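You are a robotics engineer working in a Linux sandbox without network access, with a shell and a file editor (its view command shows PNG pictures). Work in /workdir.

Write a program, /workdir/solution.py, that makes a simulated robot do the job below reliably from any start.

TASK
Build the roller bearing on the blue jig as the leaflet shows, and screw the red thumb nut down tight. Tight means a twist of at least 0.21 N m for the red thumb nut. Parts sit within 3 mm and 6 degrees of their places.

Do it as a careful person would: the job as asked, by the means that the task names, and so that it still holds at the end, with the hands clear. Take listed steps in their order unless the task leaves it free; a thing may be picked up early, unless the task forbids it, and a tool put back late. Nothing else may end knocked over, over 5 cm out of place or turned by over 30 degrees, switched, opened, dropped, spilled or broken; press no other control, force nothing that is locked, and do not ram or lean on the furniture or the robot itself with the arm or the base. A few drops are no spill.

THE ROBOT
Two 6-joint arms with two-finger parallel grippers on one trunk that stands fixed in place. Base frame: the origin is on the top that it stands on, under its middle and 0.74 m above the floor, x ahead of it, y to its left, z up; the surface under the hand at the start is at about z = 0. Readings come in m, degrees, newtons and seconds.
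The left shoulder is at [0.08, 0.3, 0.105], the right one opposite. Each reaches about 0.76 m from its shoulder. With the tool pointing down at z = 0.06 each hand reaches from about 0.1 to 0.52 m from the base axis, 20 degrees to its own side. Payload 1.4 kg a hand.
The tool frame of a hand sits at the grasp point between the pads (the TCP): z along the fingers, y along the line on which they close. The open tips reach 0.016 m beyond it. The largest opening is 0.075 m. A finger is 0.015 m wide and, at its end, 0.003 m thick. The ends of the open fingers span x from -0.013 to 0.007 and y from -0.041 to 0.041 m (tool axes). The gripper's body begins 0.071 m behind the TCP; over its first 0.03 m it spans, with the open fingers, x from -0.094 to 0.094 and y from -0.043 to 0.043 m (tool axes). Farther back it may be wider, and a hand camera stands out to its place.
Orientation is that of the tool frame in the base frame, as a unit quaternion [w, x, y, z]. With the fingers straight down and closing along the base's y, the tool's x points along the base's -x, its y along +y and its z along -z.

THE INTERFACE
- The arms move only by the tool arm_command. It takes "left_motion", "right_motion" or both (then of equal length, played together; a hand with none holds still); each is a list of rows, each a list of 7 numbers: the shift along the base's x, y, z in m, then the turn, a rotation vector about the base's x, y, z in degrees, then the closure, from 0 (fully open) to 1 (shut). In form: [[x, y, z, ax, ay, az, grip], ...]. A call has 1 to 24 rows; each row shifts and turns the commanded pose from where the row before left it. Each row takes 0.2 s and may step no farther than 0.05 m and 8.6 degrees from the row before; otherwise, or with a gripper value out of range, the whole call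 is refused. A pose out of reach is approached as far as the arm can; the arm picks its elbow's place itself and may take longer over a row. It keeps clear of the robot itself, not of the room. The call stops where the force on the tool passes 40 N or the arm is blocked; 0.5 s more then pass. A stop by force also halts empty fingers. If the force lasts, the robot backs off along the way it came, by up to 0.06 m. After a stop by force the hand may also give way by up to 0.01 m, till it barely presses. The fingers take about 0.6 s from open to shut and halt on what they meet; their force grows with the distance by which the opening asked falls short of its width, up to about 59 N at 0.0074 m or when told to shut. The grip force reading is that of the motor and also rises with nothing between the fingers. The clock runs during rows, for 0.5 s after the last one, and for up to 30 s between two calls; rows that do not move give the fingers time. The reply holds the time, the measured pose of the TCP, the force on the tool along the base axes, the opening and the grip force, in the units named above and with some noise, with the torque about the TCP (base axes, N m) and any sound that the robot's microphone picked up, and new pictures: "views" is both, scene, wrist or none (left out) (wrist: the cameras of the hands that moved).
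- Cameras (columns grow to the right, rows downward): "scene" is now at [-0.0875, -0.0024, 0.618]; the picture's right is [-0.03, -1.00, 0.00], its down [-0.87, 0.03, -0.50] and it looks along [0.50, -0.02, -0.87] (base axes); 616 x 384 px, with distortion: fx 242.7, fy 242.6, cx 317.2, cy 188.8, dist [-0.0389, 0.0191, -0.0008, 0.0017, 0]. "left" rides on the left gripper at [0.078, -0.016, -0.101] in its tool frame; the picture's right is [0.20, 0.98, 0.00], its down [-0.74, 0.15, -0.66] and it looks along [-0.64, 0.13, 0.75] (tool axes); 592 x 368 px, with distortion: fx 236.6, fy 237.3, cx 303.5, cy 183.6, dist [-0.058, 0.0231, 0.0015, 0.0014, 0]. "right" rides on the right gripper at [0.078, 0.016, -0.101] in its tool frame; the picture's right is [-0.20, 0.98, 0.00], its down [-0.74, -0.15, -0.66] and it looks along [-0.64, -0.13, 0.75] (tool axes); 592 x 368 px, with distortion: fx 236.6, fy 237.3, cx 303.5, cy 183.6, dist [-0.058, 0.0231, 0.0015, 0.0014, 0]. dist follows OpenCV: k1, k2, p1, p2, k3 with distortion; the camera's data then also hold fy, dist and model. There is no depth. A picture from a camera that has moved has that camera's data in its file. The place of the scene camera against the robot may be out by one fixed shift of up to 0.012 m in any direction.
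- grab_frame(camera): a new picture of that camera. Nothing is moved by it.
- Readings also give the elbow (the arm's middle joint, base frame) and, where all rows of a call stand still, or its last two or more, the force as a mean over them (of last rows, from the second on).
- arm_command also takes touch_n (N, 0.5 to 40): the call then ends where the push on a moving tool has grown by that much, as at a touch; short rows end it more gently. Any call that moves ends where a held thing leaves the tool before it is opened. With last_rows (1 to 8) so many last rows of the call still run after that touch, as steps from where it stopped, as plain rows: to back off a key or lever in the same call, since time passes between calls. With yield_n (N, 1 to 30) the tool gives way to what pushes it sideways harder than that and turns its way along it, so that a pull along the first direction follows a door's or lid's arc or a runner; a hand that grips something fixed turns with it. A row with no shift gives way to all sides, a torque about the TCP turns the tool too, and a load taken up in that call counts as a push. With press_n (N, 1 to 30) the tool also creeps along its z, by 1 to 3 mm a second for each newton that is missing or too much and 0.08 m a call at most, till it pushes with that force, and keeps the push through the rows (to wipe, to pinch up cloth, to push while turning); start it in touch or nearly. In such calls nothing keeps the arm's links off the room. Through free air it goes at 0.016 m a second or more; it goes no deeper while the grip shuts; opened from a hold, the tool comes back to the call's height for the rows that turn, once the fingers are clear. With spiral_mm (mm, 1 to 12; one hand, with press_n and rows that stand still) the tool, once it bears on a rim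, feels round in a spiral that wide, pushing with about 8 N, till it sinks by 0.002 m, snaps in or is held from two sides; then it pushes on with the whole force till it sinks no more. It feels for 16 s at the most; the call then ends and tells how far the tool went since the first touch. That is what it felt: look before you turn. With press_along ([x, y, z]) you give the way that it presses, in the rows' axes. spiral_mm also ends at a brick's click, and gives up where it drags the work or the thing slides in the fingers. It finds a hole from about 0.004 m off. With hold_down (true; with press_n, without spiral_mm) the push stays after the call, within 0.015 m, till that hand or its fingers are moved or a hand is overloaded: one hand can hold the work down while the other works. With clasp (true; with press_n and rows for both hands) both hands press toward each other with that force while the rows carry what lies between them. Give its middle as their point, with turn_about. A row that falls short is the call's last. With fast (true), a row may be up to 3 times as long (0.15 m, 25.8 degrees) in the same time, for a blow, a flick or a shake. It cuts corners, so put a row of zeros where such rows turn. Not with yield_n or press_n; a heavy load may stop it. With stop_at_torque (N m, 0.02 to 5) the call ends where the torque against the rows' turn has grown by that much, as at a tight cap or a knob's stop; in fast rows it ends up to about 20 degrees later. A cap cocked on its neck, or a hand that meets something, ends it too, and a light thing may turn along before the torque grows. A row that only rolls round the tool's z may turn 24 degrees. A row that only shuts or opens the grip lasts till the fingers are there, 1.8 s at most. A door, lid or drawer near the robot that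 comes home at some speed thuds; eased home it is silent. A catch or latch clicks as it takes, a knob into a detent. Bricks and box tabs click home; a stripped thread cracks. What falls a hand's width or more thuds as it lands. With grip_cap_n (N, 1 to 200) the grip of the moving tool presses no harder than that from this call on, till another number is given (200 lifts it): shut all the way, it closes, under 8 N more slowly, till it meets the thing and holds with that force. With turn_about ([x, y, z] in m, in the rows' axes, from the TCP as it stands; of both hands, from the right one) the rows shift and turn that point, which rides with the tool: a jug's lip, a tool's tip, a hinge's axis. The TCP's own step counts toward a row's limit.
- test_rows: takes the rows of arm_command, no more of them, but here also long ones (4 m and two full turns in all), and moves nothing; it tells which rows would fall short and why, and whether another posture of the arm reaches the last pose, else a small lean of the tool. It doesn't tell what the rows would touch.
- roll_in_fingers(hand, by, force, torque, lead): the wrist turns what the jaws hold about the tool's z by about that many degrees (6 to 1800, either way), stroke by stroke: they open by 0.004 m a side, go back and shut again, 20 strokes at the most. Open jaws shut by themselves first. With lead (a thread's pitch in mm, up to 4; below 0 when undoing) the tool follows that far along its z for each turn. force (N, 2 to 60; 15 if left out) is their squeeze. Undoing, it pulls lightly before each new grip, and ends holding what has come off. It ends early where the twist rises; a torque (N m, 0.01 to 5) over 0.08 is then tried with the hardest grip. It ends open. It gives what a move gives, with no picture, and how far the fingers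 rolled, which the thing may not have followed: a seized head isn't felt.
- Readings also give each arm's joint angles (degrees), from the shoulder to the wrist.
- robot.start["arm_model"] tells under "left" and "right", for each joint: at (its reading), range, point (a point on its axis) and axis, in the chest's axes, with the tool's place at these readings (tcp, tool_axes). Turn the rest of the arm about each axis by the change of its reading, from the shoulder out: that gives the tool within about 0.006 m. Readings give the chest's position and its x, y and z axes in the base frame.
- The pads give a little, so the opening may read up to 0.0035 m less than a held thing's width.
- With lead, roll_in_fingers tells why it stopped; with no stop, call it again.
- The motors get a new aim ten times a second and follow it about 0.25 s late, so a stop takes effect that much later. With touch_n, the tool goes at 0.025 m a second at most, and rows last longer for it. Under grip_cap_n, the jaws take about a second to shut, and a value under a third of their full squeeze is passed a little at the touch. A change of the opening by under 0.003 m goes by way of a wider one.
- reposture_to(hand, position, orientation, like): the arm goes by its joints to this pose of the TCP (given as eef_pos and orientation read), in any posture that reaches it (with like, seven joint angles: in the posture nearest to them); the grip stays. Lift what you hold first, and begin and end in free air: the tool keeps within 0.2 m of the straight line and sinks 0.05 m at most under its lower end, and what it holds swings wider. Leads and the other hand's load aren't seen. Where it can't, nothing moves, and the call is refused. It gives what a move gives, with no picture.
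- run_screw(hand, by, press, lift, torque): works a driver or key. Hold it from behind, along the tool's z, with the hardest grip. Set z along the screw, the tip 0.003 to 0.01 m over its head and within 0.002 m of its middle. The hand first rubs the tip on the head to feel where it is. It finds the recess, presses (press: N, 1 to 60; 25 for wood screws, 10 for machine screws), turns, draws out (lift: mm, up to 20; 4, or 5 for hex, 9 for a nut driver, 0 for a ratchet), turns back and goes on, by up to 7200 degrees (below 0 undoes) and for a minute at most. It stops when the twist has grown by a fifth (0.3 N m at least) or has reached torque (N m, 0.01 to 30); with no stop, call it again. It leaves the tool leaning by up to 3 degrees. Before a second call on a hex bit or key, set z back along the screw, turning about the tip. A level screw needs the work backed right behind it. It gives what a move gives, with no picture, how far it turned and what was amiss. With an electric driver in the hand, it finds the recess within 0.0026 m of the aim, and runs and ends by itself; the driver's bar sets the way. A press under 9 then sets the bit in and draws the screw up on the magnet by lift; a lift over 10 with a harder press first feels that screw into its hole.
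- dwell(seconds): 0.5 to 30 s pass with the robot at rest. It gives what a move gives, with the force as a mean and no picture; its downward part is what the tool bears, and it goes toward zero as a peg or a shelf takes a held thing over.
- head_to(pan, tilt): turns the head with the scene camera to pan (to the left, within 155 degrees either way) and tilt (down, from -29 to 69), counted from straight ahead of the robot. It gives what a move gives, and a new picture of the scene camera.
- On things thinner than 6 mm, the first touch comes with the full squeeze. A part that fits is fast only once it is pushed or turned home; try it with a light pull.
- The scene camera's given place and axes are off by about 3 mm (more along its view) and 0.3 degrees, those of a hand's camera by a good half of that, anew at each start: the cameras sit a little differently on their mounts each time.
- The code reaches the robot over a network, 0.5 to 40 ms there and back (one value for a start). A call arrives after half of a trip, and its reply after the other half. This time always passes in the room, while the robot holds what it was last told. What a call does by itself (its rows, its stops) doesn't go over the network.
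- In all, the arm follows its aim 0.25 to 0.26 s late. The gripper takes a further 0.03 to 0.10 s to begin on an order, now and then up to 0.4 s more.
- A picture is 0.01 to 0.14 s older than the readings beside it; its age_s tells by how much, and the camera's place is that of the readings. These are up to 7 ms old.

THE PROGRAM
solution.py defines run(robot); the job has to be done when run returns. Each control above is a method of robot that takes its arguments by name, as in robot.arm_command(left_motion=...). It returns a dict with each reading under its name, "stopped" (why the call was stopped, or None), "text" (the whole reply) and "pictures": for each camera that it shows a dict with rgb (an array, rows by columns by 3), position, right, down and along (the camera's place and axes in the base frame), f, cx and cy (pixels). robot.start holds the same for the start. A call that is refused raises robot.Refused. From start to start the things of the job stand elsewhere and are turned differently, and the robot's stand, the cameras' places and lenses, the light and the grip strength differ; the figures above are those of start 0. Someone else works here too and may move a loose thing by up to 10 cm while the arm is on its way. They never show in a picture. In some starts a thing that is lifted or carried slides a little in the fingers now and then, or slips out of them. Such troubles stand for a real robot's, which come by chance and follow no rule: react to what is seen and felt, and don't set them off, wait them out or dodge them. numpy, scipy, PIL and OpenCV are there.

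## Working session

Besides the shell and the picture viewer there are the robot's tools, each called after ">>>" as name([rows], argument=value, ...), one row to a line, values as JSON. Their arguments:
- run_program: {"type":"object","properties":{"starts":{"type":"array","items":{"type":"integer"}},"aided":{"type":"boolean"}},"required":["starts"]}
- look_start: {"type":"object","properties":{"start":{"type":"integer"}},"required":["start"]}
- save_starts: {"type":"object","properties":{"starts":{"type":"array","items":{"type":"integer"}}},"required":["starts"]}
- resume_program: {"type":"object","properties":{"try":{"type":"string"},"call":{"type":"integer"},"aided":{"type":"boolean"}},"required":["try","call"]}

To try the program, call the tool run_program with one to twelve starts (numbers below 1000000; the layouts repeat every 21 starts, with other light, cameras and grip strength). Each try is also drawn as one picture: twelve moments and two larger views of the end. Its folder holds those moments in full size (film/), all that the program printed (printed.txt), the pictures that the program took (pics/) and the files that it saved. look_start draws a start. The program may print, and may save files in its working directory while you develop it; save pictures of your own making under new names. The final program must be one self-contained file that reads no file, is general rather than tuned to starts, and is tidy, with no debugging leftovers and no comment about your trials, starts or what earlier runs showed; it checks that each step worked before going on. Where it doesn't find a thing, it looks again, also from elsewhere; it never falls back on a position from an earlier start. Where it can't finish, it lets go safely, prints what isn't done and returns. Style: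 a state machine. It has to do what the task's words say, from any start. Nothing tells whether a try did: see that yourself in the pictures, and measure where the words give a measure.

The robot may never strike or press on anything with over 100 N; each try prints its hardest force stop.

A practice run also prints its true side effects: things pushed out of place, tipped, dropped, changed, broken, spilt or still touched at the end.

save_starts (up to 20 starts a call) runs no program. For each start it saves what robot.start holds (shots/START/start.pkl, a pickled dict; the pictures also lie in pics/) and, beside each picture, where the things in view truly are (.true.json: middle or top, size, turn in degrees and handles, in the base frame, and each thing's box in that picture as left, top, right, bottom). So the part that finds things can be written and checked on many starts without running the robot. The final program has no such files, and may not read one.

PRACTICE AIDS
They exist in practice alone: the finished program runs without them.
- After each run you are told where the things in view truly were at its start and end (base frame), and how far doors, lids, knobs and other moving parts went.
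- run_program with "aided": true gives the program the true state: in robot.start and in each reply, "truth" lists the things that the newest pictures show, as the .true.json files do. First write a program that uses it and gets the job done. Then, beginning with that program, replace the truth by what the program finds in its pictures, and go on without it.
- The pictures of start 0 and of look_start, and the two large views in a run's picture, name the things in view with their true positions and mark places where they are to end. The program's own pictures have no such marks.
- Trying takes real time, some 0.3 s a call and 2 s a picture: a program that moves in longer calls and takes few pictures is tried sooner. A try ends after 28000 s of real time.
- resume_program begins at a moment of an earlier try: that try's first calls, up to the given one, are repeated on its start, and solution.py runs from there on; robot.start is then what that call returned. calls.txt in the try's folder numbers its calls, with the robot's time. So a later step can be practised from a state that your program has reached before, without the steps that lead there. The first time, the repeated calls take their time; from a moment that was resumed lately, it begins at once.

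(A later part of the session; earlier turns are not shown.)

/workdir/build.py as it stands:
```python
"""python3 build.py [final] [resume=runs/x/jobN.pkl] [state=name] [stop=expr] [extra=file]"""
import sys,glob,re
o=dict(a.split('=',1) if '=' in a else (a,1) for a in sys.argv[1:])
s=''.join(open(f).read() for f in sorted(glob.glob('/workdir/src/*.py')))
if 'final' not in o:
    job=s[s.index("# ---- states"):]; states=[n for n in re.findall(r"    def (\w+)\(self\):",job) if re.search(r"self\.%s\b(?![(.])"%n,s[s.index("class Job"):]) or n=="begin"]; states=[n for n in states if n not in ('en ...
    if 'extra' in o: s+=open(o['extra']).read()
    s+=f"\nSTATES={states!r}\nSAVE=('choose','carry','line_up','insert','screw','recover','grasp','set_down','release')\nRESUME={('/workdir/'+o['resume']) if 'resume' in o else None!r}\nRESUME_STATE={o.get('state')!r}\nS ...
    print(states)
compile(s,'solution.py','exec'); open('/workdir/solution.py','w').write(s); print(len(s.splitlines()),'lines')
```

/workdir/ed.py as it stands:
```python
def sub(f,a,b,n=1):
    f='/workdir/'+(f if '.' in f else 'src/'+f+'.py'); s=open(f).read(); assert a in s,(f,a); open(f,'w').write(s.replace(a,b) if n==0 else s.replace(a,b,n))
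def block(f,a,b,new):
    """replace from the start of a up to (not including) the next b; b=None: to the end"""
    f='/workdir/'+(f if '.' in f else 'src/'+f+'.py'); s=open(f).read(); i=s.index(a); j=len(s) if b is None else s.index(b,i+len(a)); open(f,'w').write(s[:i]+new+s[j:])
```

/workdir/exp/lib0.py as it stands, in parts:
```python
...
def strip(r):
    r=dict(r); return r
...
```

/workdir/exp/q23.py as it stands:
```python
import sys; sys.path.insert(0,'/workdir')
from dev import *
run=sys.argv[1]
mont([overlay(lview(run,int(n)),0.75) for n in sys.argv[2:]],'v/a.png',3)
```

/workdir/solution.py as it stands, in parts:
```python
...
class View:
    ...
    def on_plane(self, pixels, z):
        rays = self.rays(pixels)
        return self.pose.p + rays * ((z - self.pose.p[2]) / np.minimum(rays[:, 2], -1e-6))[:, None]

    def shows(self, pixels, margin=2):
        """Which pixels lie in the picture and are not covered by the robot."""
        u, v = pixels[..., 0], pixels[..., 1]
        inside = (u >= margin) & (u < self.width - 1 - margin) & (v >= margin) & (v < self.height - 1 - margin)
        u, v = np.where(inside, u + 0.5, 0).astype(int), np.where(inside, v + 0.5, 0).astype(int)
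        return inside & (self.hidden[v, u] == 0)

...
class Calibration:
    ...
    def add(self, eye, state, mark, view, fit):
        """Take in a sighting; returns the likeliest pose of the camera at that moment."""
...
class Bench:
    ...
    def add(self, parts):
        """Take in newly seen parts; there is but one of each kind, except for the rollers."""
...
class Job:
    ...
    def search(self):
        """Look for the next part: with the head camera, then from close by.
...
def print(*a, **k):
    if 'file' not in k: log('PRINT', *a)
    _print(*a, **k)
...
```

```bash
cd /workdir && cat src/j_parts.py src/j_tumble.py src/l_bench.py
```

```text
# --------------------------------------------------------------------------
# The loose parts
# --------------------------------------------------------------------------


@dataclass(eq=False)
class Kind:
    """A kind of part.  Lengths are given in mm."""

    name: str
    shape: object   # its outline, see fit_outline
    cue: object     # its colour against the bench
    mass: float
    size: tuple     # radius and height
    face: tuple     # bore, radius and height of the flat ring by which it is spotted
    beside: tuple   # radii between which the bench shows around that ring
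    pinch: tuple    # where the fingertips hold it: ahead of its axis, beside it, above its foot
    widths: tuple   # the opening on the way to it, the least and the most when it is held
    levels: tuple   # its foot above the jig's plate: where it enters, is let go, and is seated
    profile: tuple = ()   # see turned_shape
    turn: float = 0.0   # after what turn it looks the same; 0 if it is round
    close: object = None   # its outline on the jig, if that differs
    held: object = None    # its outline in the fingers, if that differs again
    tumbled: object = None   # its outline from any side, if that is more than its profile
    righted: object = None   # the kind that it is once it stands on its foot

    def __post_init__(self):
        for name in ("size", "face", "beside", "pinch", "widths", "levels", "profile"):
            setattr(self, name, np.array(getattr(self, name)) * MM)
        self.close = self.close or self.shape
        self.held = self.held or self.close
        self.tumbled = self.tumbled or partial(turned_shape, self.profile)
        self.righted = self.righted or self
        self.radius, self.height = self.size
        self.core = self.radius if self.face[0] else 7.5 * MM
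        self.tube = (max(self.face[0] - 1 * MM, 0.0), self.radius, 0.0, self.height)
        self.entry, self.release, self.seat = self.levels + PLATE_TOP


class Overturned(Kind):
    """A kind of part on its side or on its head; from a lean of tipping it still falls on its foot.

    pinch here ends with how far the middles of the pads go past the end from which they come.
    """

    def __init__(self, kind, pinch, widths, tipping):
        vars(self).update(vars(kind), name="overturned " + kind.name, held=kind.tumbled,
                          pinch=np.array(pinch) * MM, widths=np.array(widths) * MM, tipping=tipping * DEG)


INNER = Kind("inner ring", inner_ring_shape, STEEL, 0.29, (32.5, 31), (23, 28.5, 31), (35, 42), (0, 0, 11.5), (75, 53, 60),
             (44.5, 0, 0), (22.6, 32.3, 5, 28.8, 31), held=partial(ring_silhouette, (27.9, 32.3, 31, 22.5, 0.3, 0.3)))
CAGE = Kind("cage", cage_shape, BRASS, 0.15, (41.5, 27), (32, 43, 12), (54, 62), (27.4, 0, 9), (75, 57, 67),
            (5, 0, 0), (33.2, 41.5, 5), POCKET_STEP, tumbled=tumbled_cage_shape)
ROLLER = Kind("roller", roller_shape, STEEL, 0.035, (7.5, 25), (0, 6, 25), (11, 17), (0, 0, 15.5), (32, 10, 16),
              (28, 17.5, 5), held=held_roller_shape)
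OUTER = Kind("outer ring", outer_ring_shape, STEEL, 0.47, (50, 36), (45, 49.5, 36), (53, 59), (-4, 47.2, 20), (26, 1.5, 8),
             (30, 12, 0), (44.4, 49.7, 36), held=partial(ring_silhouette, (50, 50, 36, 44.3, 0.9, 1.1)))
ANGLE = Kind("angle ring", angle_ring_shape, STEEL, 0.14, (32.5, 14), (23, 30, 12), (36, 43), (0, 0, 6.8), (75, 50, 66),
             (44.5, 31, 31), (22.6, 32.3, 5, 28, 14), held=partial(ring_silhouette, (27.7, 32.5, 14, 22.5, 0.25, 0.75)))
DISC = Kind("clamp disc", disc_shape, BLACK, 0.17, (27, 10), (6, 23, 8), (32, 38), (0, 0, 2.2), (72, 48, 55),
            (69, 45, 45), (4.6, 26.8, 10), close=close_disc_shape, held=held_disc_shape)
NUT = Kind("thumb nut", nut_shape, RED, 0.03, (15, 16), (5, 14, 12), (24, 30), (0, 0, 3.5), (50, 26, 34),
           (69, 60, 55), NUT_PROFILE / MM, close=close_nut_shape, tumbled=tumbled_nut_shape)
FALLEN = Kind("fallen roller", fallen_roller_shape, BRIGHT, 0.035, (14, 15), (0, 7, 13), (17, 23), (0, 0, 2), (36, 10, 27),
              (0, 0, 0), turn=np.pi, righted=ROLLER)
KINDS = (OUTER, CAGE, INNER, ANGLE, DISC, NUT, ROLLER)
ROLLERS = (ROLLER, FALLEN)
SAME_BOTH_WAYS = ROLLERS + (OUTER, DISC)
OVERTURNED = {kind.righted: kind for kind in (
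    Overturned(INNER, (0, 0, 10), (75, 53, 67), 55), Overturned(CAGE, (0, 37.3, 6), (28, 4, 14), 62),
    Overturned(OUTER, (0, 47.2, 9), (28, 1.5, 12), 55), Overturned(ANGLE, (0, 0, 3), (75, 50, 67), 70),
    Overturned(DISC, (0, 0, 3), (72, 48, 55), 65), Overturned(NUT, (0, 0, 5), (50, 26, 34), 60))}


class Part:
    """A part as it was last seen; pose is that of the middle of its foot."""

    def __init__(self, kind, pose, merit=1.0, tumbled=False):
        self.kind, self.pose, self.merit, self.tumbled, self.brought = kind, pose, merit, tumbled, False

    def become(self, other):
        self.kind, self.pose, self.merit, self.tumbled = other.kind, other.pose, max(other.merit, self.merit), other.tumbled

    def leave(self, pose):
        """Take note that the part was let go on the bench in this pose."""
        on_side = abs(pose.R[2, 0]) < 0.5 if self.kind is FALLEN else pose.tilt > 80 * DEG
        self.tumbled, self.brought = on_side and self.kind is not FALLEN, True
        self.pose = pose if self.tumbled else upright(pose @ Pose(UP * self.kind.height / 2))
        self.kind = self.kind if on_side else self.kind.righted

    def obstacle(self, pose):
        kind = self.kind
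        if kind is FALLEN:
            return capsule(*pose.to_world(block((-6 * MM, 6 * MM), [0], [ROLLER.radius])), 9 * MM)
        return drum(pose, kind.radius, kind.height) if self.tumbled else column(pose.p, kind.radius, pose.p[2] + kind.height)


def turns_of(kind):
    """Turns about its axis, from one of which a fit finds how a part is turned."""
    return np.arange(-2, 3) * kind.turn / 5 if kind.turn else [0.0]


def lying(kind, R):
    """The pose of a part that is turned by R and lies with its middle above the origin."""
    middle = kind.radius * np.hypot(*R[:2, 2]) + kind.height / 2 * abs(R[2, 2])
    return Pose(UP * middle - R[:, 2] * kind.height / 2, R)


def spot(view, kind, middle, half, level):
    """The places on a level, best first, where the colours in a view suggest a kind of part."""
    plan = Plan(view, level + kind.face[2], middle, half)
    shade = plan.rgb @ kind.cue
    inside, beside = plan.ring(*kind.face[:2]), plan.ring(*kind.beside)
    shares = [plan.total(1, kernel) for kernel in (inside, beside)]
    score = (plan.mean(shade, inside, 0.01) - plan.mean(shade, beside, 0.01)) * (np.minimum(*shares) > 0.4)
    if not level:
        score *= ramp(plan.mean(plan.bench(), beside, 0.01), 0.15, 0.45)
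    return [place + UP * level for place, _ in plan.peaks(score, 0.04, max(kind.radius / 2, 0.012), 40)]


def fit_part(view, kind, place, search=4 * MM):
    """The best fit of a part that stands near place."""
    pose = Pose(place)
    if kind.turn:
        shifts = grid_shifts(search + 2 * MM, 1.5 * MM)
        pose = max((Pose(place, rot_z(turn)) for turn in np.arange(0, kind.turn, 5 * DEG)),
                   key=lambda p: match_scores(view, kind.shape(p.to_local(view.pose.p)).moved(p), shifts).max())
    depth = 1.5 * MM if kind.radius > 0.02 else 0.1 * MM
    spread = np.array([8 * MM, 8 * MM, depth, 0.005, 0.005, 0.1 if kind.turn else 1e-4])
    return fit_outline(view, kind.shape, pose, spread, search, reaches=(2.5, 2, 2), slack=1.1 * MM)


def runs_on(view, pose):
    """Whether what looks like a fallen roller is part of a longer bright strip, such as the jig's label."""
    edges = FALLEN.shape(pose.to_local(view.pose.p))
    sides = edges[np.abs(edges.out[:, 0]) < 0.5].moved(pose)
    return match_scores(view, sides, np.outer((-0.028, 0.028), pose.R[:, 0]), 3).max() > 0.55


def identify(view, kind, place, search=4 * MM, expected=False):
    """The part of a kind that a view shows near place, or None."""
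    fit = fit_part(view, kind, place, search)
    if kind is FALLEN and (fit.count < 22 or runs_on(view, fit.pose)):
        return None
    if fit.support > (0.6 if expected else 0.85 if kind in ROLLERS else 0.72) and fit.count >= 14:
        return Part(kind, upright(fit.pose, place[2]), fit.support * min(1, fit.count / 24) * (0.9 if place[2] else 1))
    return None


def recognise(view, part):
    """A known part as a view shows it, or None; a roller may turn out to lie, or to stand."""
    found = [identify(view, part.kind, part.pose.p, 10 * MM, expected=True)]
    if part.kind in ROLLERS and not (found[0] and found[0].merit > 0.95):
        found.append(identify(view, FALLEN if part.kind is ROLLER else ROLLER, part.pose.p, 12 * MM))
    return best_seen(found)


def best_seen(parts):
    return max(filter(None, parts), key=lambda part: part.merit, default=None)


def find_parts(view, kinds, middle, half, ground, level=0.0):
    """The parts of these kinds that a view shows on a level around middle.

    ground(place) gives the level on which a part can stand there, or None.
    """
    found = []
    for kind in kinds:
        places = [place for place in spot(view, kind, middle, half, level) if ground(place) == level]
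        if kind in ROLLERS:
            places = [place for place in places if all(flat_distance(place, big.pose.p) > big.kind.radius + 0.012
                                                       for big in found if big.kind not in ROLLERS)]
        found += filter(None, (identify(view, kind, place) for place in places[:{ROLLER: 20, FALLEN: 8}.get(kind, 3)]))
    return distinct(found)


def distinct(parts):
    """Of parts that would stand in the same place, the one that was seen best."""
    kept = []
    for part in sorted(parts, key=lambda p: (p.kind in ROLLERS, -p.merit)):
        if all(flat_distance(part.pose.p, other.pose.p) > part.kind.core + other.kind.core - 1.5 * MM
               for other in kept if not (part.tumbled or other.tumbled)):
            kept.append(part)
    return kept


# --------------------------------------------------------------------------
# Finding a part that has tumbled and may lie any way, on anything
# --------------------------------------------------------------------------

CELL, HUNTING_GROUND = 3 * MM, 0.14
EDGE_WAYS = sphere_points(80)[:40]


def edge_votes(view, cue, cells):
    """How well a view bears out an edge along each of EDGE_WAYS through each of the cells."""
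    pixels = view.project(cells.reshape(-1, cells.shape[2], 3)).astype(np.float32)
    slope = np.dstack(np.gradient(cv2.GaussianBlur(view.rgb @ cue, (0, 0), 0.7)))
    strength = ramp(np.linalg.norm(slope, axis=2), 0.003, 0.02) * (cv2.dilate(view.hidden, None) == 0)
    along, rays = unit(slope) * [1, -1], (np.mgrid[:view.width, :view.height].T - view.middle) / view.focal
    votes = [strength * ((unit(way[:2] - way[2] * rays) * along).sum(2) ** 8 - 0.27) for way in EDGE_WAYS @ view.pose.R]
    return np.array([cv2.remap(cv2.GaussianBlur(vote.astype(np.float32), (0, 0), 0.8), pixels, None, cv2.INTER_LINEAR)
                     for vote in votes]).reshape(-1, *cells.shape[:3])


def credible(views, kind, pose, things):
    """Whether a part in this pose rests on something and shows two views a face; seen edgewise, it fits any straight edge."""
    rims = pose.to_world(part_points(kind))
    facing = [abs(unit(pose.to_local(view.pose.p))[2]) > 0.3 and view.shows(view.project(rims)).mean() > 0.6 for view in views]
    return sum(facing) > 1 and min(rims[:, 2].min(), least_gap(things, rims).min()) < 5 * MM


def likely_poses(views, kind, middle, things):
    """The poses near middle, best first, in which a part would show the edges that views show outside the things."""
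    pad = int(np.hypot(kind.radius, kind.height / 2) / CELL) + 2
    size = np.array([2 * HUNTING_GROUND, 2 * HUNTING_GROUND, kind.seat + 0.02]) // CELL
    cells = np.moveaxis(np.indices((size + 2 * pad).astype(int)), 0, -1) * CELL + (middle - HUNTING_GROUND - pad * CELL) * [1, 1, 0]
    votes, gaps = sum(edge_votes(view, kind.cue, cells) for view in views) / len(views), least_gap(things, cells)
    votes[:, gaps < 1.5 * MM], votes[:, gaps < -3 * MM] = 0.0, -0.5
    found = []
    for axis in sphere_points(300)[:150 if kind in SAME_BOTH_WAYS else 300]:
        pose = lying(kind, rot_z(np.arctan2(axis[1], axis[0])) @ rot_y(np.arccos(axis[2])))
        edges = joined([turned_shape(kind.profile, pose.to_local(view.pose.p - middle)) for view in views]).moved(pose)
        edges = edges[np.linspace(0, len(edges) - 1, 90).astype(int)]
        corners, ways = np.round(edges.points / CELL) + [pad, pad, 0], np.abs(edges.along @ EDGE_WAYS.T).argmax(1)
        scores = sum(votes[way, i:x, j:y, k:z] for way, (i, j, k, x, y, z) in zip(ways, np.c_[corners, corners + size].astype(int)))
        found.append((scores.max(), pose.shifted(cells[pad:, pad:][np.unravel_index(scores.argmax(), scores.shape)])))
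    return [pose for _, pose in sorted(found, key=lambda entry: -entry[0]) if credible(views, kind, pose, things)]


def fit_tumbled(views, kind, pose, covers):
    """The part of a kind that the views show in about that pose, or None; a single view tells neither its height nor its tilt."""
    covers = [cover for cover in covers if flat_distance(cover[0].p, pose.p) < cover[1][1] + kind.radius + 0.04]
    if len(views) > 1:
        spread, search = np.kron(np.eye(2), pose.R) * [5 * MM, 5 * MM, 5 * MM, 0.2, 0.2, 0.1 if kind.turn else 1e-4], 0.0
    else:
        spread, search = np.array([3 * MM, 3 * MM, 0.2 * MM, 0.005, 0.005, 0.02]), 5 * MM
    fit = fit_outline(views[0], kind.tumbled, pose, spread, search, pose.to_world(UP * kind.height / 2), covers,
                      (4, 3, 3, 2, 2), 0.8 * MM, views[1:])
    merit = fit.support * min(1, fit.count * MM / (1.5 * kind.radius * len(views)))
    if merit > (0.45 if kind is CAGE else 0.55):
        return Part(kind if fit.pose.tilt < 35 * DEG else OVERTURNED[kind], fit.pose, merit, tumbled=True)
    return None


# --------------------------------------------------------------------------
# What is known of the bench
# --------------------------------------------------------------------------

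ROUGH_SIGHT = np.array([0.02] * 3 + [0.06] * 3)
FINE_SIGHT = np.array([3 * MM] * 3 + [1 * DEG] * 3)
NEARBY = 0.12
BEARING = (0.0, 46 * MM, PLATE_TOP, 46 * MM)
POCKET_ORDER = (0, 6, 3, 9, 1, 7, 4, 10, 2, 8, 5, 11)
STEPS = (INNER, CAGE) + (ROLLER,) * POCKETS + (OUTER, ANGLE, DISC, NUT)


class Bench:
    """Its borders, the jig, the tray, the leaflet, the loose parts and those that are built in.

    The poses of the built parts are given in the jig's frame; losses tells where each kind last went missing.
    """

    def __init__(self, borders, jig, tray, leaflet, eyes):
        self.marks = [Mark(jig, jig_shape)] + ([Mark(tray, tray_shape)] if tray else [])
        self.borders, self.leaflet, self.head = borders, leaflet, HeadEye()
        self.calibration = Calibration(eyes + [self.head] + self.marks)
        self.loose, self.built, self.losses = [], [], {}

    @property
    def jig(self):
        return self.marks[0].pose

    @property
    def next_kind(self):
        return STEPS[len(self.built)] if len(self.built) < len(STEPS) else None

    def seat(self, kind):
        """Where the next part of a kind belongs, in the jig's frame."""
        place = self.built[:2][-1].pose.p if kind in (CAGE, OUTER) else np.zeros(3)
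        if kind is ROLLER:
            place = self.built[1].pose.to_world(heading(POCKET_ORDER[len(self.built) - 2] * POCKET_STEP) * (PITCH_RADIUS + 0.2 * MM))
        return np.array([place[0], place[1], kind.seat])

    def entry(self, kind):
        """Where the next part of a kind enters its place, in the base frame."""
        return self.jig.to_world(self.seat(kind) * [1, 1, 0] + UP * kind.entry)

    def pocket_rim(self, offsets):
        """How high above its entry a roller lands at these offsets from it: on the inner ring or on the prongs."""
        outward = offsets @ unit((self.entry(ROLLER) - self.jig.p) * [1, 1, 0])
        return PLATE_TOP - ROLLER.entry + np.where(outward < -1.1 * MM, INNER.height, CAGE_TOP)

    def standing(self):
        """Every part with its pose in the base frame."""
        return [(part, part.pose) for part in self.loose] + [(part, self.jig @ part.pose) for part in self.built]

    def covers(self, without=None):
        return [(pose, part.kind.tube) for part, pose in self.standing() if part is not without]

    def inside(self, places):
        """How far the places lie within the bench's borders."""
        return -(places[..., :2] @ self.borders[:, :2].T + self.borders[:, 2]).max(-1)

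    def ground(self, place):
        """The level on which a loose part would stand at a place; None where none can."""
        ahead, aside, _ = self.leaflet.to_local(place)
        on_robot = any((np.abs(place - arm_base(hand))[:2] < [0.045, 0.107]).all() for hand in SIDE)
        if (on_robot or np.linalg.norm(place) < TRUNK_FOOT or flat_distance(place, self.jig.p) < CAGE.radius + 4 * MM
                or (ahead > 0 and abs(aside) < LEAFLET_HALF * (1 + 4 * ahead))):
            return None
        inside = max((half - np.abs(mark.pose.to_local(place)[:2])).min() for mark, half in zip(self.marks, (PLATE_HALF, TRAY_HALF)))
        return PLATE_TOP if inside > 0 else 0.0 if inside < -4 * MM else None

    def solids(self, without):
        return ([leaflet_wedge(self.leaflet, 0.01)] + [column(self.jig.p, tube[1], tube[3]) for tube in (POST, STUD)]
                + [slab(mark.pose, half, PLATE_TOP) for mark, half in zip(self.marks, (PLATE_HALF, TRAY_HALF))]
                + [part.obstacle(pose) for part, pose in self.standing() if part not in without])

    def space(self, fine=False, taken=None):
        """The obstacles: a level above the parts or, if fine, the parts but for the one to be taken, or else the work on the jig."""
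        tumbled = [part for part in self.loose if part.tumbled]
        if fine:
            return Space(-1 * MM if taken in tumbled else -0.01, self.solids([taken] if taken else self.built + tumbled))
        jig, things = self.jig.p, [leaflet_wedge(self.leaflet, 0.01)] + [part.obstacle(part.pose) for part in tumbled]
        return Space(CLUTTER_TOP, things + [column(jig, OUTER.radius, OUTER.seat + OUTER.height),
                                            column(jig, INNER.radius, DISC.seat + DISC.height), column(jig, NUT.radius, STUD[3])])

    def calibrate(self, eye, shots):
        """Find an arm's errors from (state, view) of the marks, and tell whether that worked.

        The zeros of the wrist may be far out, so they are searched for first.
        """
        def match(zeros):
            eye.first_zeros, total = np.r_[0, 0, 0, zeros, 0], 0.0
            for (state, view), edges in zip(shots, outlines):
                view.pose = eye.camera(state)
                total += match_scores(view, edges, np.zeros((1, 3)), 8)[0]
            return total

        outlines = [joined([mark.shape(mark.pose.to_local(view.pose.p)).moved(mark.pose) for mark in self.marks]) for _, view in shots]
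        match(max(product(np.arange(-12, 12.1, 1.5) * DEG, np.arange(-10, 10.1, 2) * DEG), key=match))
        for _ in range(2):
            missed = []
            for state, view in shots:
                view.pose = eye.camera(state)
                missed += [] if self.sight(eye, state, view, rough=True) else [(state, view)]
                self.calibration.refine()
            shots = missed
        return sum(sighting[0] is eye for sighting in self.calibration.sightings) >= 4

    def sight(self, eye, state, view, covers=(), rough=False):
        """Check a camera against the jig and the tray, set the view's pose right, and tell whether either was seen."""
        covers, seen = self.covers() + list(covers), None
        for mark in self.marks[::-1]:
            near = [cover for cover in covers if flat_distance(cover[0].p, mark.pose.p) < 0.2]
            fit = (fit_outline(view, mark.shape, mark.pose, ROUGH_SIGHT, 0.025, covers=near, reaches=(8, 5, 3, 2, 1.5, 1.5)) if rough
                   else fit_outline(view, mark.shape, mark.pose, FINE_SIGHT, covers=near, reaches=(4, 2, 1.5, 1.5)))
            if fit.support > 0.8 and fit.count > (50 if rough else 30):
                seen = self.calibration.add(eye, state, mark, view, fit)
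        view.pose = seen or eye.camera(state)
        return seen is not None

    def in_plain_sight(self, view, part):
        rim = circle_edge(part.kind.radius, part.kind.height, STEEL, 12).points + part.pose.p
        return view.shows(view.project(rim), 4).all() and not any(
            behind(pose.to_local(rim), pose.to_local(view.pose.p), tube).any() for pose, tube in self.covers(part))

    def refresh(self, view, middle, half=NEARBY):
        """Bring the loose parts around middle up to date with a view; returns the known ones in it."""
        seen = []
        for part in [part for part in self.loose if flat_distance(part.pose.p, middle) < half]:
            again = self.tumbled([view], part.kind, part.pose) if part.tumbled else recognise(view, part)
            if again:
                part.become(again)
                seen.append(part)
            elif self.in_plain_sight(view, part):
                self.forget(part)
                self.losses[part.kind.righted] = part.pose.p
            elif part.kind in ROLLERS:
                part.merit = 0.0

        def ground(place):
            taken = any(flat_distance(place, part.pose.p) < part.kind.core + 6 * MM for part in self.loose if part.merit)
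            hidden = behind((place + UP * 0.02 - self.jig.p)[None], view.pose.p - self.jig.p, BEARING)[0]
            return None if taken or hidden else self.ground(place)

        kinds = self.wanted() + [FALLEN] * (ROLLER in self.wanted())
        self.add(find_parts(view, kinds, middle, (half, half), ground))
        self.add(find_parts(view, [kind for kind in kinds if kind.radius < 0.02], middle, (half, half), ground, PLATE_TOP))
        return seen

    def tumbled(self, views, kind, pose):
        covers = [(place, part.kind.tube) for part, place in self.standing() if part.kind.righted is not kind.righted]
        return fit_tumbled(views, kind.righted, pose, covers + [(self.jig, POST), (self.jig, STUD)])

    def hunt(self, views, middle):
        """Look in several views for the next part, which may have tumbled to somewhere near middle."""
        kind = self.next_kind
        known = next((part for part in self.loose if part.kind.righted is kind), None)
        found = best_seen(self.tumbled(views, kind, pose @ Pose(R=rot_z(turn)))
                          for pose in likely_poses(views, kind, middle, self.solids([known]))[:10] for turn in turns_of(kind))
        if found:
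            self.forget(known)
            self.loose.append(found)

    def hunt_roller(self, views, middle):
        """Look for a fallen roller that the last of the views shows poorly, but another one shows in the same place."""
        for level in (0.0, PLATE_TOP):
            places = [place for place in spot(views[-1], FALLEN, middle, (HUNTING_GROUND,) * 2, level) if self.ground(place) == level]
            for part in filter(None, (identify(views[-1], FALLEN, place, expected=True) for place in places[:4])):
                others = filter(None, (identify(view, FALLEN, part.pose.p, expected=True) for view in views[:-1]))
                if any(flat_distance(other.pose.p, part.pose.p) < 2.5 * MM and abs(other.pose.R[:, 0] @ part.pose.R[:, 1]) < 0.2
                       for other in others):
                    self.add([part])

    def check_way_up(self, view, part):
        """See whether a part that seems to stand on its foot lies on its head."""
        if part.kind not in SAME_BOTH_WAYS and not part.tumbled:
            up, down = (self.tumbled([view], part.kind, part.pose @ lying(part.kind, rot_x(turn))) for turn in (0, np.pi))
            if down and down.merit > (up.merit if up else 0.55) + 0.08:
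                part.become(down)

    def forget(self, part):
        self.loose = [other for other in self.loose if other is not part]

    def watch_built(self, view, covers):
        """Follow the small shifts on the jig of what the next part has to fit: the inner ring, then the cage."""
        if 0 < len(self.built) <= 2 + POCKETS:
            part = self.built[:2][-1]
            shape = partial(filled_cage_shape, POCKET_ORDER[:len(self.built) - 2]) if part.kind is CAGE else part.kind.shape
            covers = covers + [(self.jig, POST), (self.jig, STUD)] + [(self.jig @ self.built[0].pose, INNER.tube)] * (part.kind is CAGE)
            spread = np.array([1 * MM, 1 * MM, 0.1 * MM, 1e-3, 1e-3, 2 * DEG if part.kind.turn else 1e-4])
            fit = fit_outline(view, shape, self.jig @ part.pose, spread, covers=covers, reaches=(4, 2.5, 1.5, 1.5))
            if fit.support > 0.5 and fit.count > 25:
                part.pose = upright(self.jig.inv() @ fit.pose, part.pose.p[2])

    def seated(self, view, kind):
        """The pose on the jig of the next part, if a view shows it in its place, however it is turned there."""
        seat = self.jig @ Pose(self.seat(kind))
        spread = np.array([1 * MM, 1 * MM, 0.2 * MM, 1e-3, 1e-3, 3 * DEG if kind.turn else 1e-4])
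        covers = [(self.jig, tube) for tube in (POST, STUD) if tube[3] > kind.seat + kind.height]
        fit = max((fit_outline(view, kind.close, seat @ Pose(R=rot_z(turn)), spread, covers=covers, reaches=(4, 2.5, 1.5, 1.5),
                               slack=0.7 * MM) for turn in turns_of(kind)), key=lambda fit: fit.support)
        if fit.support > 0.74 and fit.count >= 12 and flat_distance(fit.pose.p, seat.p) < 1.8 * MM:
            return upright(self.jig.inv() @ fit.pose, kind.seat)
        return None

    def wanted(self):
        return [kind for kind in KINDS if kind in STEPS[len(self.built):]]

    def add(self, parts):
        """Take in newly seen parts; there is but one of each kind, except for the rollers."""
        for part in parts:
            rivals = [other for other in self.loose if other.kind.righted is part.kind and part.kind not in ROLLERS]
            if all(part.merit > min(other.merit, 0.9) for other in rivals):
                self.loose = [other for other in self.loose if other not in rivals] + [part]
        self.loose = distinct(self.loose)
```

```bash
cd /workdir && cat src/m_plan.py
```

```text
# --------------------------------------------------------------------------
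# Choosing hands, grips and places
# --------------------------------------------------------------------------

CARRY_LEVEL = CLUTTER_TOP + 0.015
OVER_STUD = STUD[3] + 0.012
YAWS = np.arange(0, 360, 15) * DEG
PITCHES = np.array([0, 5, -5, 10, -10, 15, -15, 22, -22, 30, -30, 40, 50]) * DEG
PITCH_COST, DETOUR_COST, MISHAP_COST = 1 / (8 * DEG), 2.0, 2.5
LET_GO, HIGHEST_FALL = 6 * MM, 35 * MM
STRETCHED = -33 * DEG
STROKE_STEP = 8 * DEG
ALIKE = np.repeat([0.02, 20 * DEG], 3)
HOOK = np.array([-5, 4.7, 2.5]) * MM   # where the back of a shut finger bears on a ring that it draws


def park_posture(name):
    swing = SIDE[name] * 100 * DEG
    return inverse(name, Pose(arm_base(name) * [1, 1, 0] + heading(swing) * 0.28 + UP * 0.15, tool_axes(swing, 10 * DEG)))


@dataclass(eq=False)
class Stand:
    """Where a hand takes or leaves a part: the part's pose, and the posture high above."""

    pose: Pose
    above: np.ndarray
    cost: float


@dataclass(eq=False)
class Move:
    """A part's way: direct to the jig, or else to a better place on the bench."""

    hand: Hand
    part: Part
    grip: Pose
    pick: Stand
    cost: float
    direct: bool = True


def cheapest(options):
    return min(filter(None, options), key=lambda option: option.cost, default=None)


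def best_stand(hand, space, poses, grip, opening, rise, least, dislike=lambda pose: 0.0):
    """Of the poses of a part held by grip, the one that the hand serves best; None if none."""
    options, points = [], hand_points(hand.name, opening)
    for pose in poses:
        q = hand.posture(pose @ grip, exact=False)
        if q is not None:
            cramped, stretched = max(0.0, 1 - joint_room(q) / (6 * DEG)), max(0.0, STRETCHED - q[2]) / (8 * DEG)
            options.append((0.1 * q[5] ** 2 + 0.3 * cramped + stretched + dislike(pose), pose, q))
    best = None
    for cost, pose, q in sorted(options, key=lambda option: option[0]):
        if best and cost > best.cost:
            break
        tool = pose @ grip
        gap = space.gap(tool.to_world(points) + UP * np.array([0, 0.012, 0.03])[:, None, None]).min()
        cost += 2 * max(0.0, 1 - gap / (2.5 * least))
        if gap > least and (best is None or cost < best.cost):
            above = hand.raised(tool, rise, exact=False)
            room = 0.0 if above is None else space.room(hand.eye, [q, (q + above) / 2, above], points, among_parts=True)
            if room > 3 * MM:
                best = cheapest([best, Stand(pose, above, cost + np.interp(room / MM, (3, 11, 25), (10, 2, 0)))])
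    return best


def alike_poses(kind, pose):
    """The poses about its axis in which a part is as it is in this one."""
    return [pose @ Pose(R=rot_z(yaw)) for yaw in (np.arange(0, 2 * np.pi - 0.01, kind.turn) if kind.turn else YAWS)]


def overturned_grip(kind, pitch, side):
    _, beside, depth = kind.pinch
    pad = Pose((0.0, side * beside, depth if abs(pitch) > np.pi / 2 else kind.height - depth), tool_axes(0.0, pitch))
    return Pose(R=rot_z(kind.turn / 2)) @ pad @ Pose(-PAD)


def righting(kind, grip):
    """(cost, pose) of letting an overturned part go so that it falls on its foot.

    Where the hand can't get low enough for that, a part that is thick enough is left on its side.
    """
    options, sides = [], [-np.pi / 2, np.pi / 2] * int(kind.height > kind.radius / 2)
    for lean in [*np.linspace(-kind.tipping, kind.tipping, 25), *sides]:
        pose = lying(kind, rot_vec(grip.R[:, 1] * lean))
        fall = max(0.0, 5 * MM - (pose @ grip).to_world(hand_points("left", 0.0))[:, 2].min())
        options.append(((fall + HIGHEST_FALL * (abs(lean) > kind.tipping)) / MM + 5 * abs(lean), pose.shifted(UP * fall)))
    return min(options, key=lambda option: option[0])


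def grips_of(kind, edgewise=False):
    """(cost, grip) of the ways to hold a part; if edgewise, also by the edges of the pads.

    A fallen roller is taken aslant, to be stood up; if it is hemmed in, it is
    first taken from above, by its side or by its ends, to a free place.
    """
    sides = (1, -1) if kind.pinch[1] else (1,)
    if kind is FALLEN:
        return ([(cost, grip_pose(kind.pinch, pitch * DEG)) for cost, pitch in ((0, -35), (0, 40), (2, -29), (2, 33))]
                + [(12 + abs(pitch) * PITCH_COST + ahead, Pose(R=rot_z(turn)) @ grip_pose(kind.pinch + [ahead * MM, 0, 0], pitch))
                   for pitch in PITCHES[:9] for turn in (0, np.pi / 2) for ahead in (0, 4)])
    if isinstance(kind, Overturned):
        grips = [overturned_grip(kind, pitch, side) for pitch in np.arange(-175, 180, 5) * DEG for side in sides]
        return sorted(((righting(kind, grip)[0], grip) for grip in grips), key=lambda option: option[0])
    return [(abs(pitch) * PITCH_COST + abs(ahead), grip_pose(kind.pinch * [1, side, 1] + [ahead * MM, 0, 0], pitch))
            for ahead in ((0, 4, -4) if edgewise else (0,)) for pitch in PITCHES for side in sides]


def resting_poses(kind, grip):
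    """The poses in which a part may be left at the origin; a fallen roller held aslant then all but stands."""
    leans = [righting(kind, grip)[1] if isinstance(kind, Overturned) else Pose()]
    if kind is FALLEN and abs(grip.R[0, 2]) > np.sin(25.5 * DEG):
        turns = np.sign(grip.R[0, 2]) * np.array([80, 73]) * DEG
        leans = [Pose(UP * (ROLLER.height / 2 * abs(np.sin(a)) + ROLLER.radius * np.cos(a)), rot_y(a)) @ Pose(-UP * ROLLER.radius)
                 for a in turns]
    return [Pose(R=rot_z(yaw)) @ lean for lean in leans for yaw in YAWS]


def hook_pose(hand, rim, back, side):
    """The steepest pose of the shut fingers that reach over a ring's rim to draw it back; None if it is too far."""
    for pitch in np.arange(20, 66, 2) * DEG:
        R = tool_axes(np.arctan2(-back[1], -back[0]), pitch) @ rot_z(side * np.pi / 2)
        tool = Pose(rim - R @ (HOOK * [1, -np.sign(R[2, 1]), 1]), R)
        postures = [hand.posture(tool.shifted(UP * height), exact=False) for height in (0.0, 0.015)]
        if all(q is not None and q[2] > 1.9 * STRETCHED for q in postures):
            return tool
    return None


def viewing_posture(hand, place, yaw, lean, tilt, distance):
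    """The posture in which a hand's camera looks at a place; the angles, in degrees, count from the way out to it."""
    out = unit((place - arm_base(hand.name)) * [1, 1, 0])
    R = rot_vec((np.cross(out, UP) * lean + out * tilt) * DEG) @ tool_axes(np.arctan2(out[1], out[0]) + yaw * DEG)
    q = hand.posture(Pose(place - R @ hand.eye.mount.to_world(UP * distance), R), exact=False)
    return q if joint_room(q) > 3 * DEG else None


class Planner:
    """Works out how the parts get from the bench to the jig."""

    def __init__(self, bench, hands):
        self.bench, self.hands = bench, hands
        self.mishaps, self.bad_places = [], []

    @property
    def builder(self):
        return min(self.hands, key=lambda hand: flat_distance(arm_base(hand.name), self.bench.jig.p))

    def other(self, hand):
        return next(other for other in self.hands if other is not hand)

    def space(self, hand, fine=False, taken=None):
        """The obstacles for a hand; it works among the parts only while the other is parked."""
        space, other = self.bench.space(fine, taken), self.other(hand)
        space.add_arm(other.eye, park_posture(other.name) if fine else other.arm.q)
        return space

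    def taking(self, hand, part, grip, near=None):
        """The stand for taking a part, turned about like near if that is given; with level jaws, and unlike those that failed."""
        def dislike(pose):
            failures = sum(move.hand is hand and (np.abs((move.pick.pose @ move.grip).twist_to(pose @ grip)) < ALIKE).all()
                           for move in self.mishaps)
            return MISHAP_COST * failures + PITCH_COST * abs(pose.R[2] @ grip.R[:, 1])

        poses = alike_poses(part.kind, part.pose)
        poses = poses if near is None else [max(poses, key=lambda pose: pose.R[:, 0] @ near.R[:, 0])]
        return best_stand(hand, self.space(hand, True, part), [pose for pose in poses if abs(pose.R[2] @ grip.R[:, 1]) < 0.4], grip,
                          part.kind.widths[0], CARRY_LEVEL, 1.5 * MM if near or part.pose.p[2] else 3 * MM, dislike)

    def stroke(self, hand, grip):
        """The longest run of yaws, clockwise, through which a hand can turn the nut with a grip."""
        space, points, jig = self.space(hand, True), hand_points(hand.name, NUT.widths[0]), self.bench.jig.p
        out, runs = jig - arm_base(hand.name), [[]]
        for yaw in np.arctan2(out[1], out[0]) + np.arange(16, -17, -1) * STROKE_STEP:
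            postures = [hand.posture(Pose(jig + UP * level, rot_z(yaw)) @ grip, exact=False) for level in (NUT.seat, NUT.release)]
            if all(q is not None and q[2] > 1.5 * STRETCHED for q in postures) and space.room(hand.eye, postures[:1], points) > 8 * MM:
                runs[-1].append(yaw)
            else:
                runs.append([])
        return max(runs, key=len)

    def entering(self, hand, kind, grip):
        """The stand for building a part in; its pose is the one at which the part enters."""
        jig, place = self.bench.jig, self.bench.entry(kind)
        out = unit((place - jig.p) * [1, 1, 0]) * (kind is ROLLER)
        poses, cost = alike_poses(kind, Pose(place, rot_z(jig.yaw if kind.turn else 0.0))), 0.0
        if kind is NUT:
            stroke = self.stroke(hand, grip)
            poses, cost = [Pose(place, rot_z(yaw)) for yaw in stroke[:len(stroke) // 2]], 30 / (len(stroke) + 1)
        return best_stand(hand, self.space(hand, True), poses, grip,
                          kind.widths[2] + LET_GO, OVER_STUD - kind.entry, 1.5 * MM,
                          lambda pose: cost + 0.4 * (out @ out - pose.R[:, 0] @ out))

    def touching(self, hand, point):
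        """The stand, with its grip, at which the shut fingertips touch a point on the jig; their slanting side is best outside."""
        space, poses, out = self.space(hand, True), [Pose(point, rot_z(yaw)) for yaw in YAWS], (point - self.bench.jig.p) / PITCH_RADIUS
        for pitch in PITCHES:
            grip = grip_pose(np.zeros(3), pitch)
            stand = best_stand(hand, space, poses, grip, 0.0, max(OVER_STUD - point[2], 0.015), 1.5 * MM,
                               lambda pose: max(0.0, -pose.R[:, 0] @ out))
            if stand:
                return stand, grip
        raise Setback(f"the {hand.name} fingertips cannot get at the work")

    def entries(self, kind):
        """(cost, hand, grip) of the ways to build a part in, cheapest first."""
        found = []
        for hand in self.hands:
            for cost, grip in grips_of(kind):
                stand = self.entering(hand, kind, grip)
                found += [(cost + stand.cost, hand, grip)] if stand else []
        return sorted(found, key=lambda entry: entry[0])

    def direct(self, entries, parts, limit):
        """The cheapest move, under limit, of one of the parts straight to the jig."""
        best = None
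        for cost, hand, grip in entries:
            for part in parts:
                pick = cost < limit and self.taking(hand, part, grip)
                if pick and cost + pick.cost < limit:
                    best = Move(hand, part, grip, pick, cost + pick.cost)
                    limit = best.cost - 0.1
        return best

    def free_room(self, part, places):
        """How much room is left around a part that stands at each of the places."""
        shunned = [column(arm_base(name), 0.12, 0.1) for name in SIDE] + [leaflet_wedge(self.bench.leaflet, 0.07)]
        return least_gap(self.bench.solids([part]) + STAND + shunned, places * [1, 1, 0] + UP * 4 * MM) - part.kind.radius

    def gets_up(self, pose):
        """Whether a fallen roller that is left in this pose comes to stand, or can then be taken aslant with ease."""
        picks = (self.taking(hand, Part(FALLEN, pose), grip) for hand in self.hands for _, grip in grips_of(FALLEN)[:2])
        return pose.tilt > 45 * DEG or any(pick and pick.cost < 1.5 for pick in picks)

    def leaving(self, hand, part, grip):
        """The stand at which a hand leaves a part where the builder gets it with ease; a fallen roller best points at the arm."""
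        places = block(np.arange(0.12, 0.56, 0.015), np.arange(-0.6, 0.6, 0.015), [0.0])
        room = np.minimum(self.free_room(part, places), self.bench.inside(places) - part.kind.radius - 0.03)
        reach, own, way = (np.hypot(*(places - p)[:, :2].T) for p in (arm_base(self.builder.name), arm_base(hand.name), part.pose.p))
        costs = np.maximum(0, 1 - room / 0.04) * 2 + ((reach - 0.3) / 0.17) ** 4 + way
        costs += sum(MISHAP_COST * (np.hypot(*(places - place)[:, :2].T) < 0.07) for place in self.bad_places)
        order = [k for k in np.argsort(costs) if room[k] > 0.02 and 0.18 < reach[k] < 0.48 and own[k] < 0.7]
        space, poses, failed = self.space(hand, True, part), resting_poses(part.kind, grip), []
        for k in order:
            if all(flat_distance(places[k], place) > 0.025 for place in failed):
                out = unit((places[k] - arm_base(hand.name)) * [1, 1, 0]) * (part.kind is FALLEN)
                stand = best_stand(hand, space, [pose.shifted(places[k]) for pose in poses], grip,
                                   part.kind.widths[2] + LET_GO, CARRY_LEVEL, 3 * MM, lambda pose: 2 * (pose.R[:, 1] @ out) ** 2)
                if stand and (part.kind is not FALLEN or self.gets_up(stand.pose)):
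                    return Stand(stand.pose, stand.above, stand.cost + costs[k] - way[k])
                failed.append(places[k])
        return None

    def relay(self, part, hands):
        """The cheapest move of a part to a place from which it goes to the jig with ease."""
        best = None
        for hand in hands:
            for cost, grip in grips_of(part.kind, edgewise=True):
                pick = (best is None or cost / 4 < best.cost) and self.taking(hand, part, grip)
                stand = pick and self.leaving(hand, part, grip)
                if stand:
                    best = cheapest([best, Move(hand, part, grip, pick, cost / 4 + pick.cost + stand.cost, False)])
        return best

    def drawing(self, hand, part):
        """The tool's poses by which a hand draws a far ring toward its shoulder, as far as the way is free."""
        space, points, kind = self.space(hand, True, part), hand_points(hand.name, 0.0), part.kind
        toward, runs = arm_base(hand.name) - part.pose.p, [[]]
        for turn, side in product((0, 15, -15, 30, -30) if kind.tube[0] > 0.02 else (), (1, -1)):
            back, tools = heading(np.arctan2(toward[1], toward[0]) + turn * DEG), []
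            for place in part.pose.p + np.outer(np.arange(0, np.linalg.norm(toward) - 0.58, 0.015), back):
                tool = hook_pose(hand, place + back * kind.tube[0] + UP * kind.height, back, side)
                if (tool is None or self.free_room(part, place) < 5 * MM or self.bench.inside(place) < kind.radius
                        or space.room(hand.eye, [hand.posture(tool.shifted(UP * 0.01), exact=False)], points) < 0.01):
                    break
                tools.append(tool)
            runs.append(tools)
        return max(runs, key=len) if max(map(len, runs)) > 2 else None

    def next_move(self, busy, loose):
        """The next move of one of the loose parts; the hand that is busy brings over what it can before it makes way."""
        kind = self.bench.next_kind
        parts = [part for part in loose if part.kind is kind]
        entries = self.entries(kind)
        if not entries:
            return None
        limit = entries[0][0] + DETOUR_COST
        mine = self.direct([entry for entry in entries if entry[1] is busy], parts, limit)
        if mine:
            return mine
        stranded = [part for part in parts if not part.brought and not self.direct(entries, [part], limit)]
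        if busy is not self.builder:
            for part in stranded:
                move = self.relay(part, [busy])
                if move and move.cost < (4 if len(stranded) == len(parts) else 2):
                    return move
        stranded += [part for part in loose if part.kind.righted is kind and part not in parts]
        return (self.direct(entries, parts, limit) or next(filter(None, (self.relay(part, self.hands) for part in stranded)), None)
                or self.direct(entries, parts, np.inf))

    def sighting_postures(self, hand, count):
        """Postures from which the hand's camera sees the marks, chosen to tell most about the arm."""
        space, points, options = self.space(hand), hand_points(hand.name, FULL_OPENING), []
        for mark in self.bench.marks:
            for *angles, distance in product((-90, -45, 0, 45, 90), (0, 25), (-12, 12), (0.2, 0.29)):
                q = viewing_posture(hand, mark.pose.p, *angles, distance)
                if q is not None and space.room(hand.eye, [q], points) > 0.025:
                    slope = hand.eye.slopes((q, np.zeros(6), NO_LOAD), mark.pose.p)[0] * Eye.DOUBT
                    options.append((q, slope / np.repeat([2 * MM * distance / 0.2, 0.5 * DEG], 3)[:, None]))
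        known, chosen = np.eye(len(Eye.DOUBT)), []
        while options and len(chosen) < count:
            q, slope = options.pop(np.argmax([np.linalg.slogdet(known + s.T @ s)[1] for _, s in options]))
            known += slope.T @ slope
            chosen.append(q)
        return sorted(chosen, key=lambda q: q[5])

    def outlooks(self, start):
        """(hand, posture, place) from which the hands' cameras look at the jig from all sides and over all of the bench.

        Those near start come first.
        """
        jig, space, options = self.bench.jig.p, self.bench.space(), []
        targets = [(jig, yaw) for yaw in (-90, 0, 90)] + [(start * [1, 1, 0], yaw) for yaw in (-50, 50)]
        places = block(np.arange(0.1, 0.8, 0.16), np.arange(-0.64, 0.7, 0.16), [0.0])
        targets += [(place, (-40, 40)[k % 2]) for k, place in enumerate(places) if self.bench.inside(place) > -0.05]
        for place, yaw in targets:
            hands = sorted(self.hands, key=lambda hand: flat_distance(arm_base(hand.name), place) - 0.1 * (hand is self.builder))
            ways = ((hand, viewing_posture(hand, place, yaw, lean, 0, distance))
                    for hand in hands for lean, distance in ((0, 0.26), (-15, 0.24), (15, 0.36)))
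            options += islice(((hand, q, place) for hand, q in ways
                               if q is not None and space.room(hand.eye, [q], hand_points(hand.name, FULL_OPENING)) > 0.025), 1)
        order = [(self.builder, None, start)]
        while options:
            hand, _, last = order[-1]
            costs = [flat_distance(place, start) + flat_distance(place, last) + 0.3 * (other is not hand) for other, _, place in options]
            order.append(options.pop(np.argmin(costs)))
        return order[1:]
```

```bash
cd /workdir && python3 build.py final && cat > exp/unused.py <<'EOF'
import ast,re,collections
s=open('/workdir/solution.py').read(); t=ast.parse(s)
names=collections.Counter(re.findall(r'[A-Za-z_]\w*',s))
defs=set()
for n in ast.walk(t):
    if isinstance(n,(ast.FunctionDef,ast.ClassDef)): defs.add(n.name)
    elif isinstance(n,ast.Name) and isinstance(n.ctx,ast.Store): defs.add(n.id)
    elif isinstance(n,ast.Attribute) and isinstance(n.ctx,ast.Store): defs.add(n.attr)
    elif isinstance(n,ast.alias): defs.add(n.asname or n.name)
    elif isinstance(n,ast.arg): defs.add(n.arg)
loads=collections.Counter()
for n in ast.walk(t):
    if isinstance(n,ast.Name) and isinstance(n.ctx,ast.Load): loads[n.id]+=1
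    elif isinstance(n,ast.Attribute) and isinstance(n.ctx,ast.Load): loads[n.attr]+=1
print('never loaded:',[d for d in sorted(defs) if not loads[d] and not d.startswith('_')])
# unused locals / args per function
for f in ast.walk(t):
    if isinstance(f,ast.FunctionDef):
        st={n.id for n in ast.walk(f) if isinstance(n,ast.Name) and isinstance(n.ctx,ast.Store)}|{a.arg for a in f.args.args}
        ld={n.id for n in ast.walk(f) if isinstance(n,ast.Name) and isinstance(n.ctx,ast.Load)}
        u=[x for x in st-ld if x not in('_','self')]
        if u: print(f.name,u)
print('long lines',sum(len(l)>140 for l in s.splitlines()), max(len(l) for l in s.splitlines()))
print([l for l in s.splitlines() if re.search(r'\b(open\(|pickle|truth|trial|debug|TODO)',l)])
print([l.strip() for l in s.splitlines() if 'print(' in l])
EOF
python3 exp/unused.py; python3 -m pyflakes solution.py 2>&1 | head
```

```text
2816 lines
never loaded: ['on_plane']
leaflet_shape ['eye']
outer_ring_shape ['eye']
roller_shape ['eye']
long lines 1 141
[]
['print("Setback:", setback)', 'print("Not done: nothing is built, as the blue jig was not found.")', 'print("The bearing is built and the thumb nut is tight.")', 'print("Setback:", setback)', 'print("Not done:", ", ".join(kind.name for kind in STEPS[len(self.bench.built):]))']
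python3.13: No module named pyflakes
```

```bash
cd /workdir && grep -n "on_plane" dev.py exp/hook.py exp/q23.py | head -3; cat > exp/e79.py <<'EOF'
from ed import *
block('b_view', "    def on_plane(", "    def shows(", "")
EOF
python3 -c "exec(open('exp/e79.py').read())" && python3 build.py final && python3 exp/unused.py | head -3 && awk 'length>140{print FILENAME": "FNR": "$0}' src/*.py; rm -rf bak/src_o; cp -r src bak/src_o; cp solution.py bak/final_o.py; df -h /workdir | tail -1
```

```text
2812 lines
never loaded: []
leaflet_shape ['eye']
outer_ring_shape ['eye']
src/d_shapes.py: 236:                    circle_edge(4.7 * MM, 9 * MM, DARK, 6, True, near, 1.2), circle_edge(4.7 * MM, 1 * MM, DARK, 6, True, near + np.pi, 1.2)])
/dev/vda        252G   14G   68G  18% /
```

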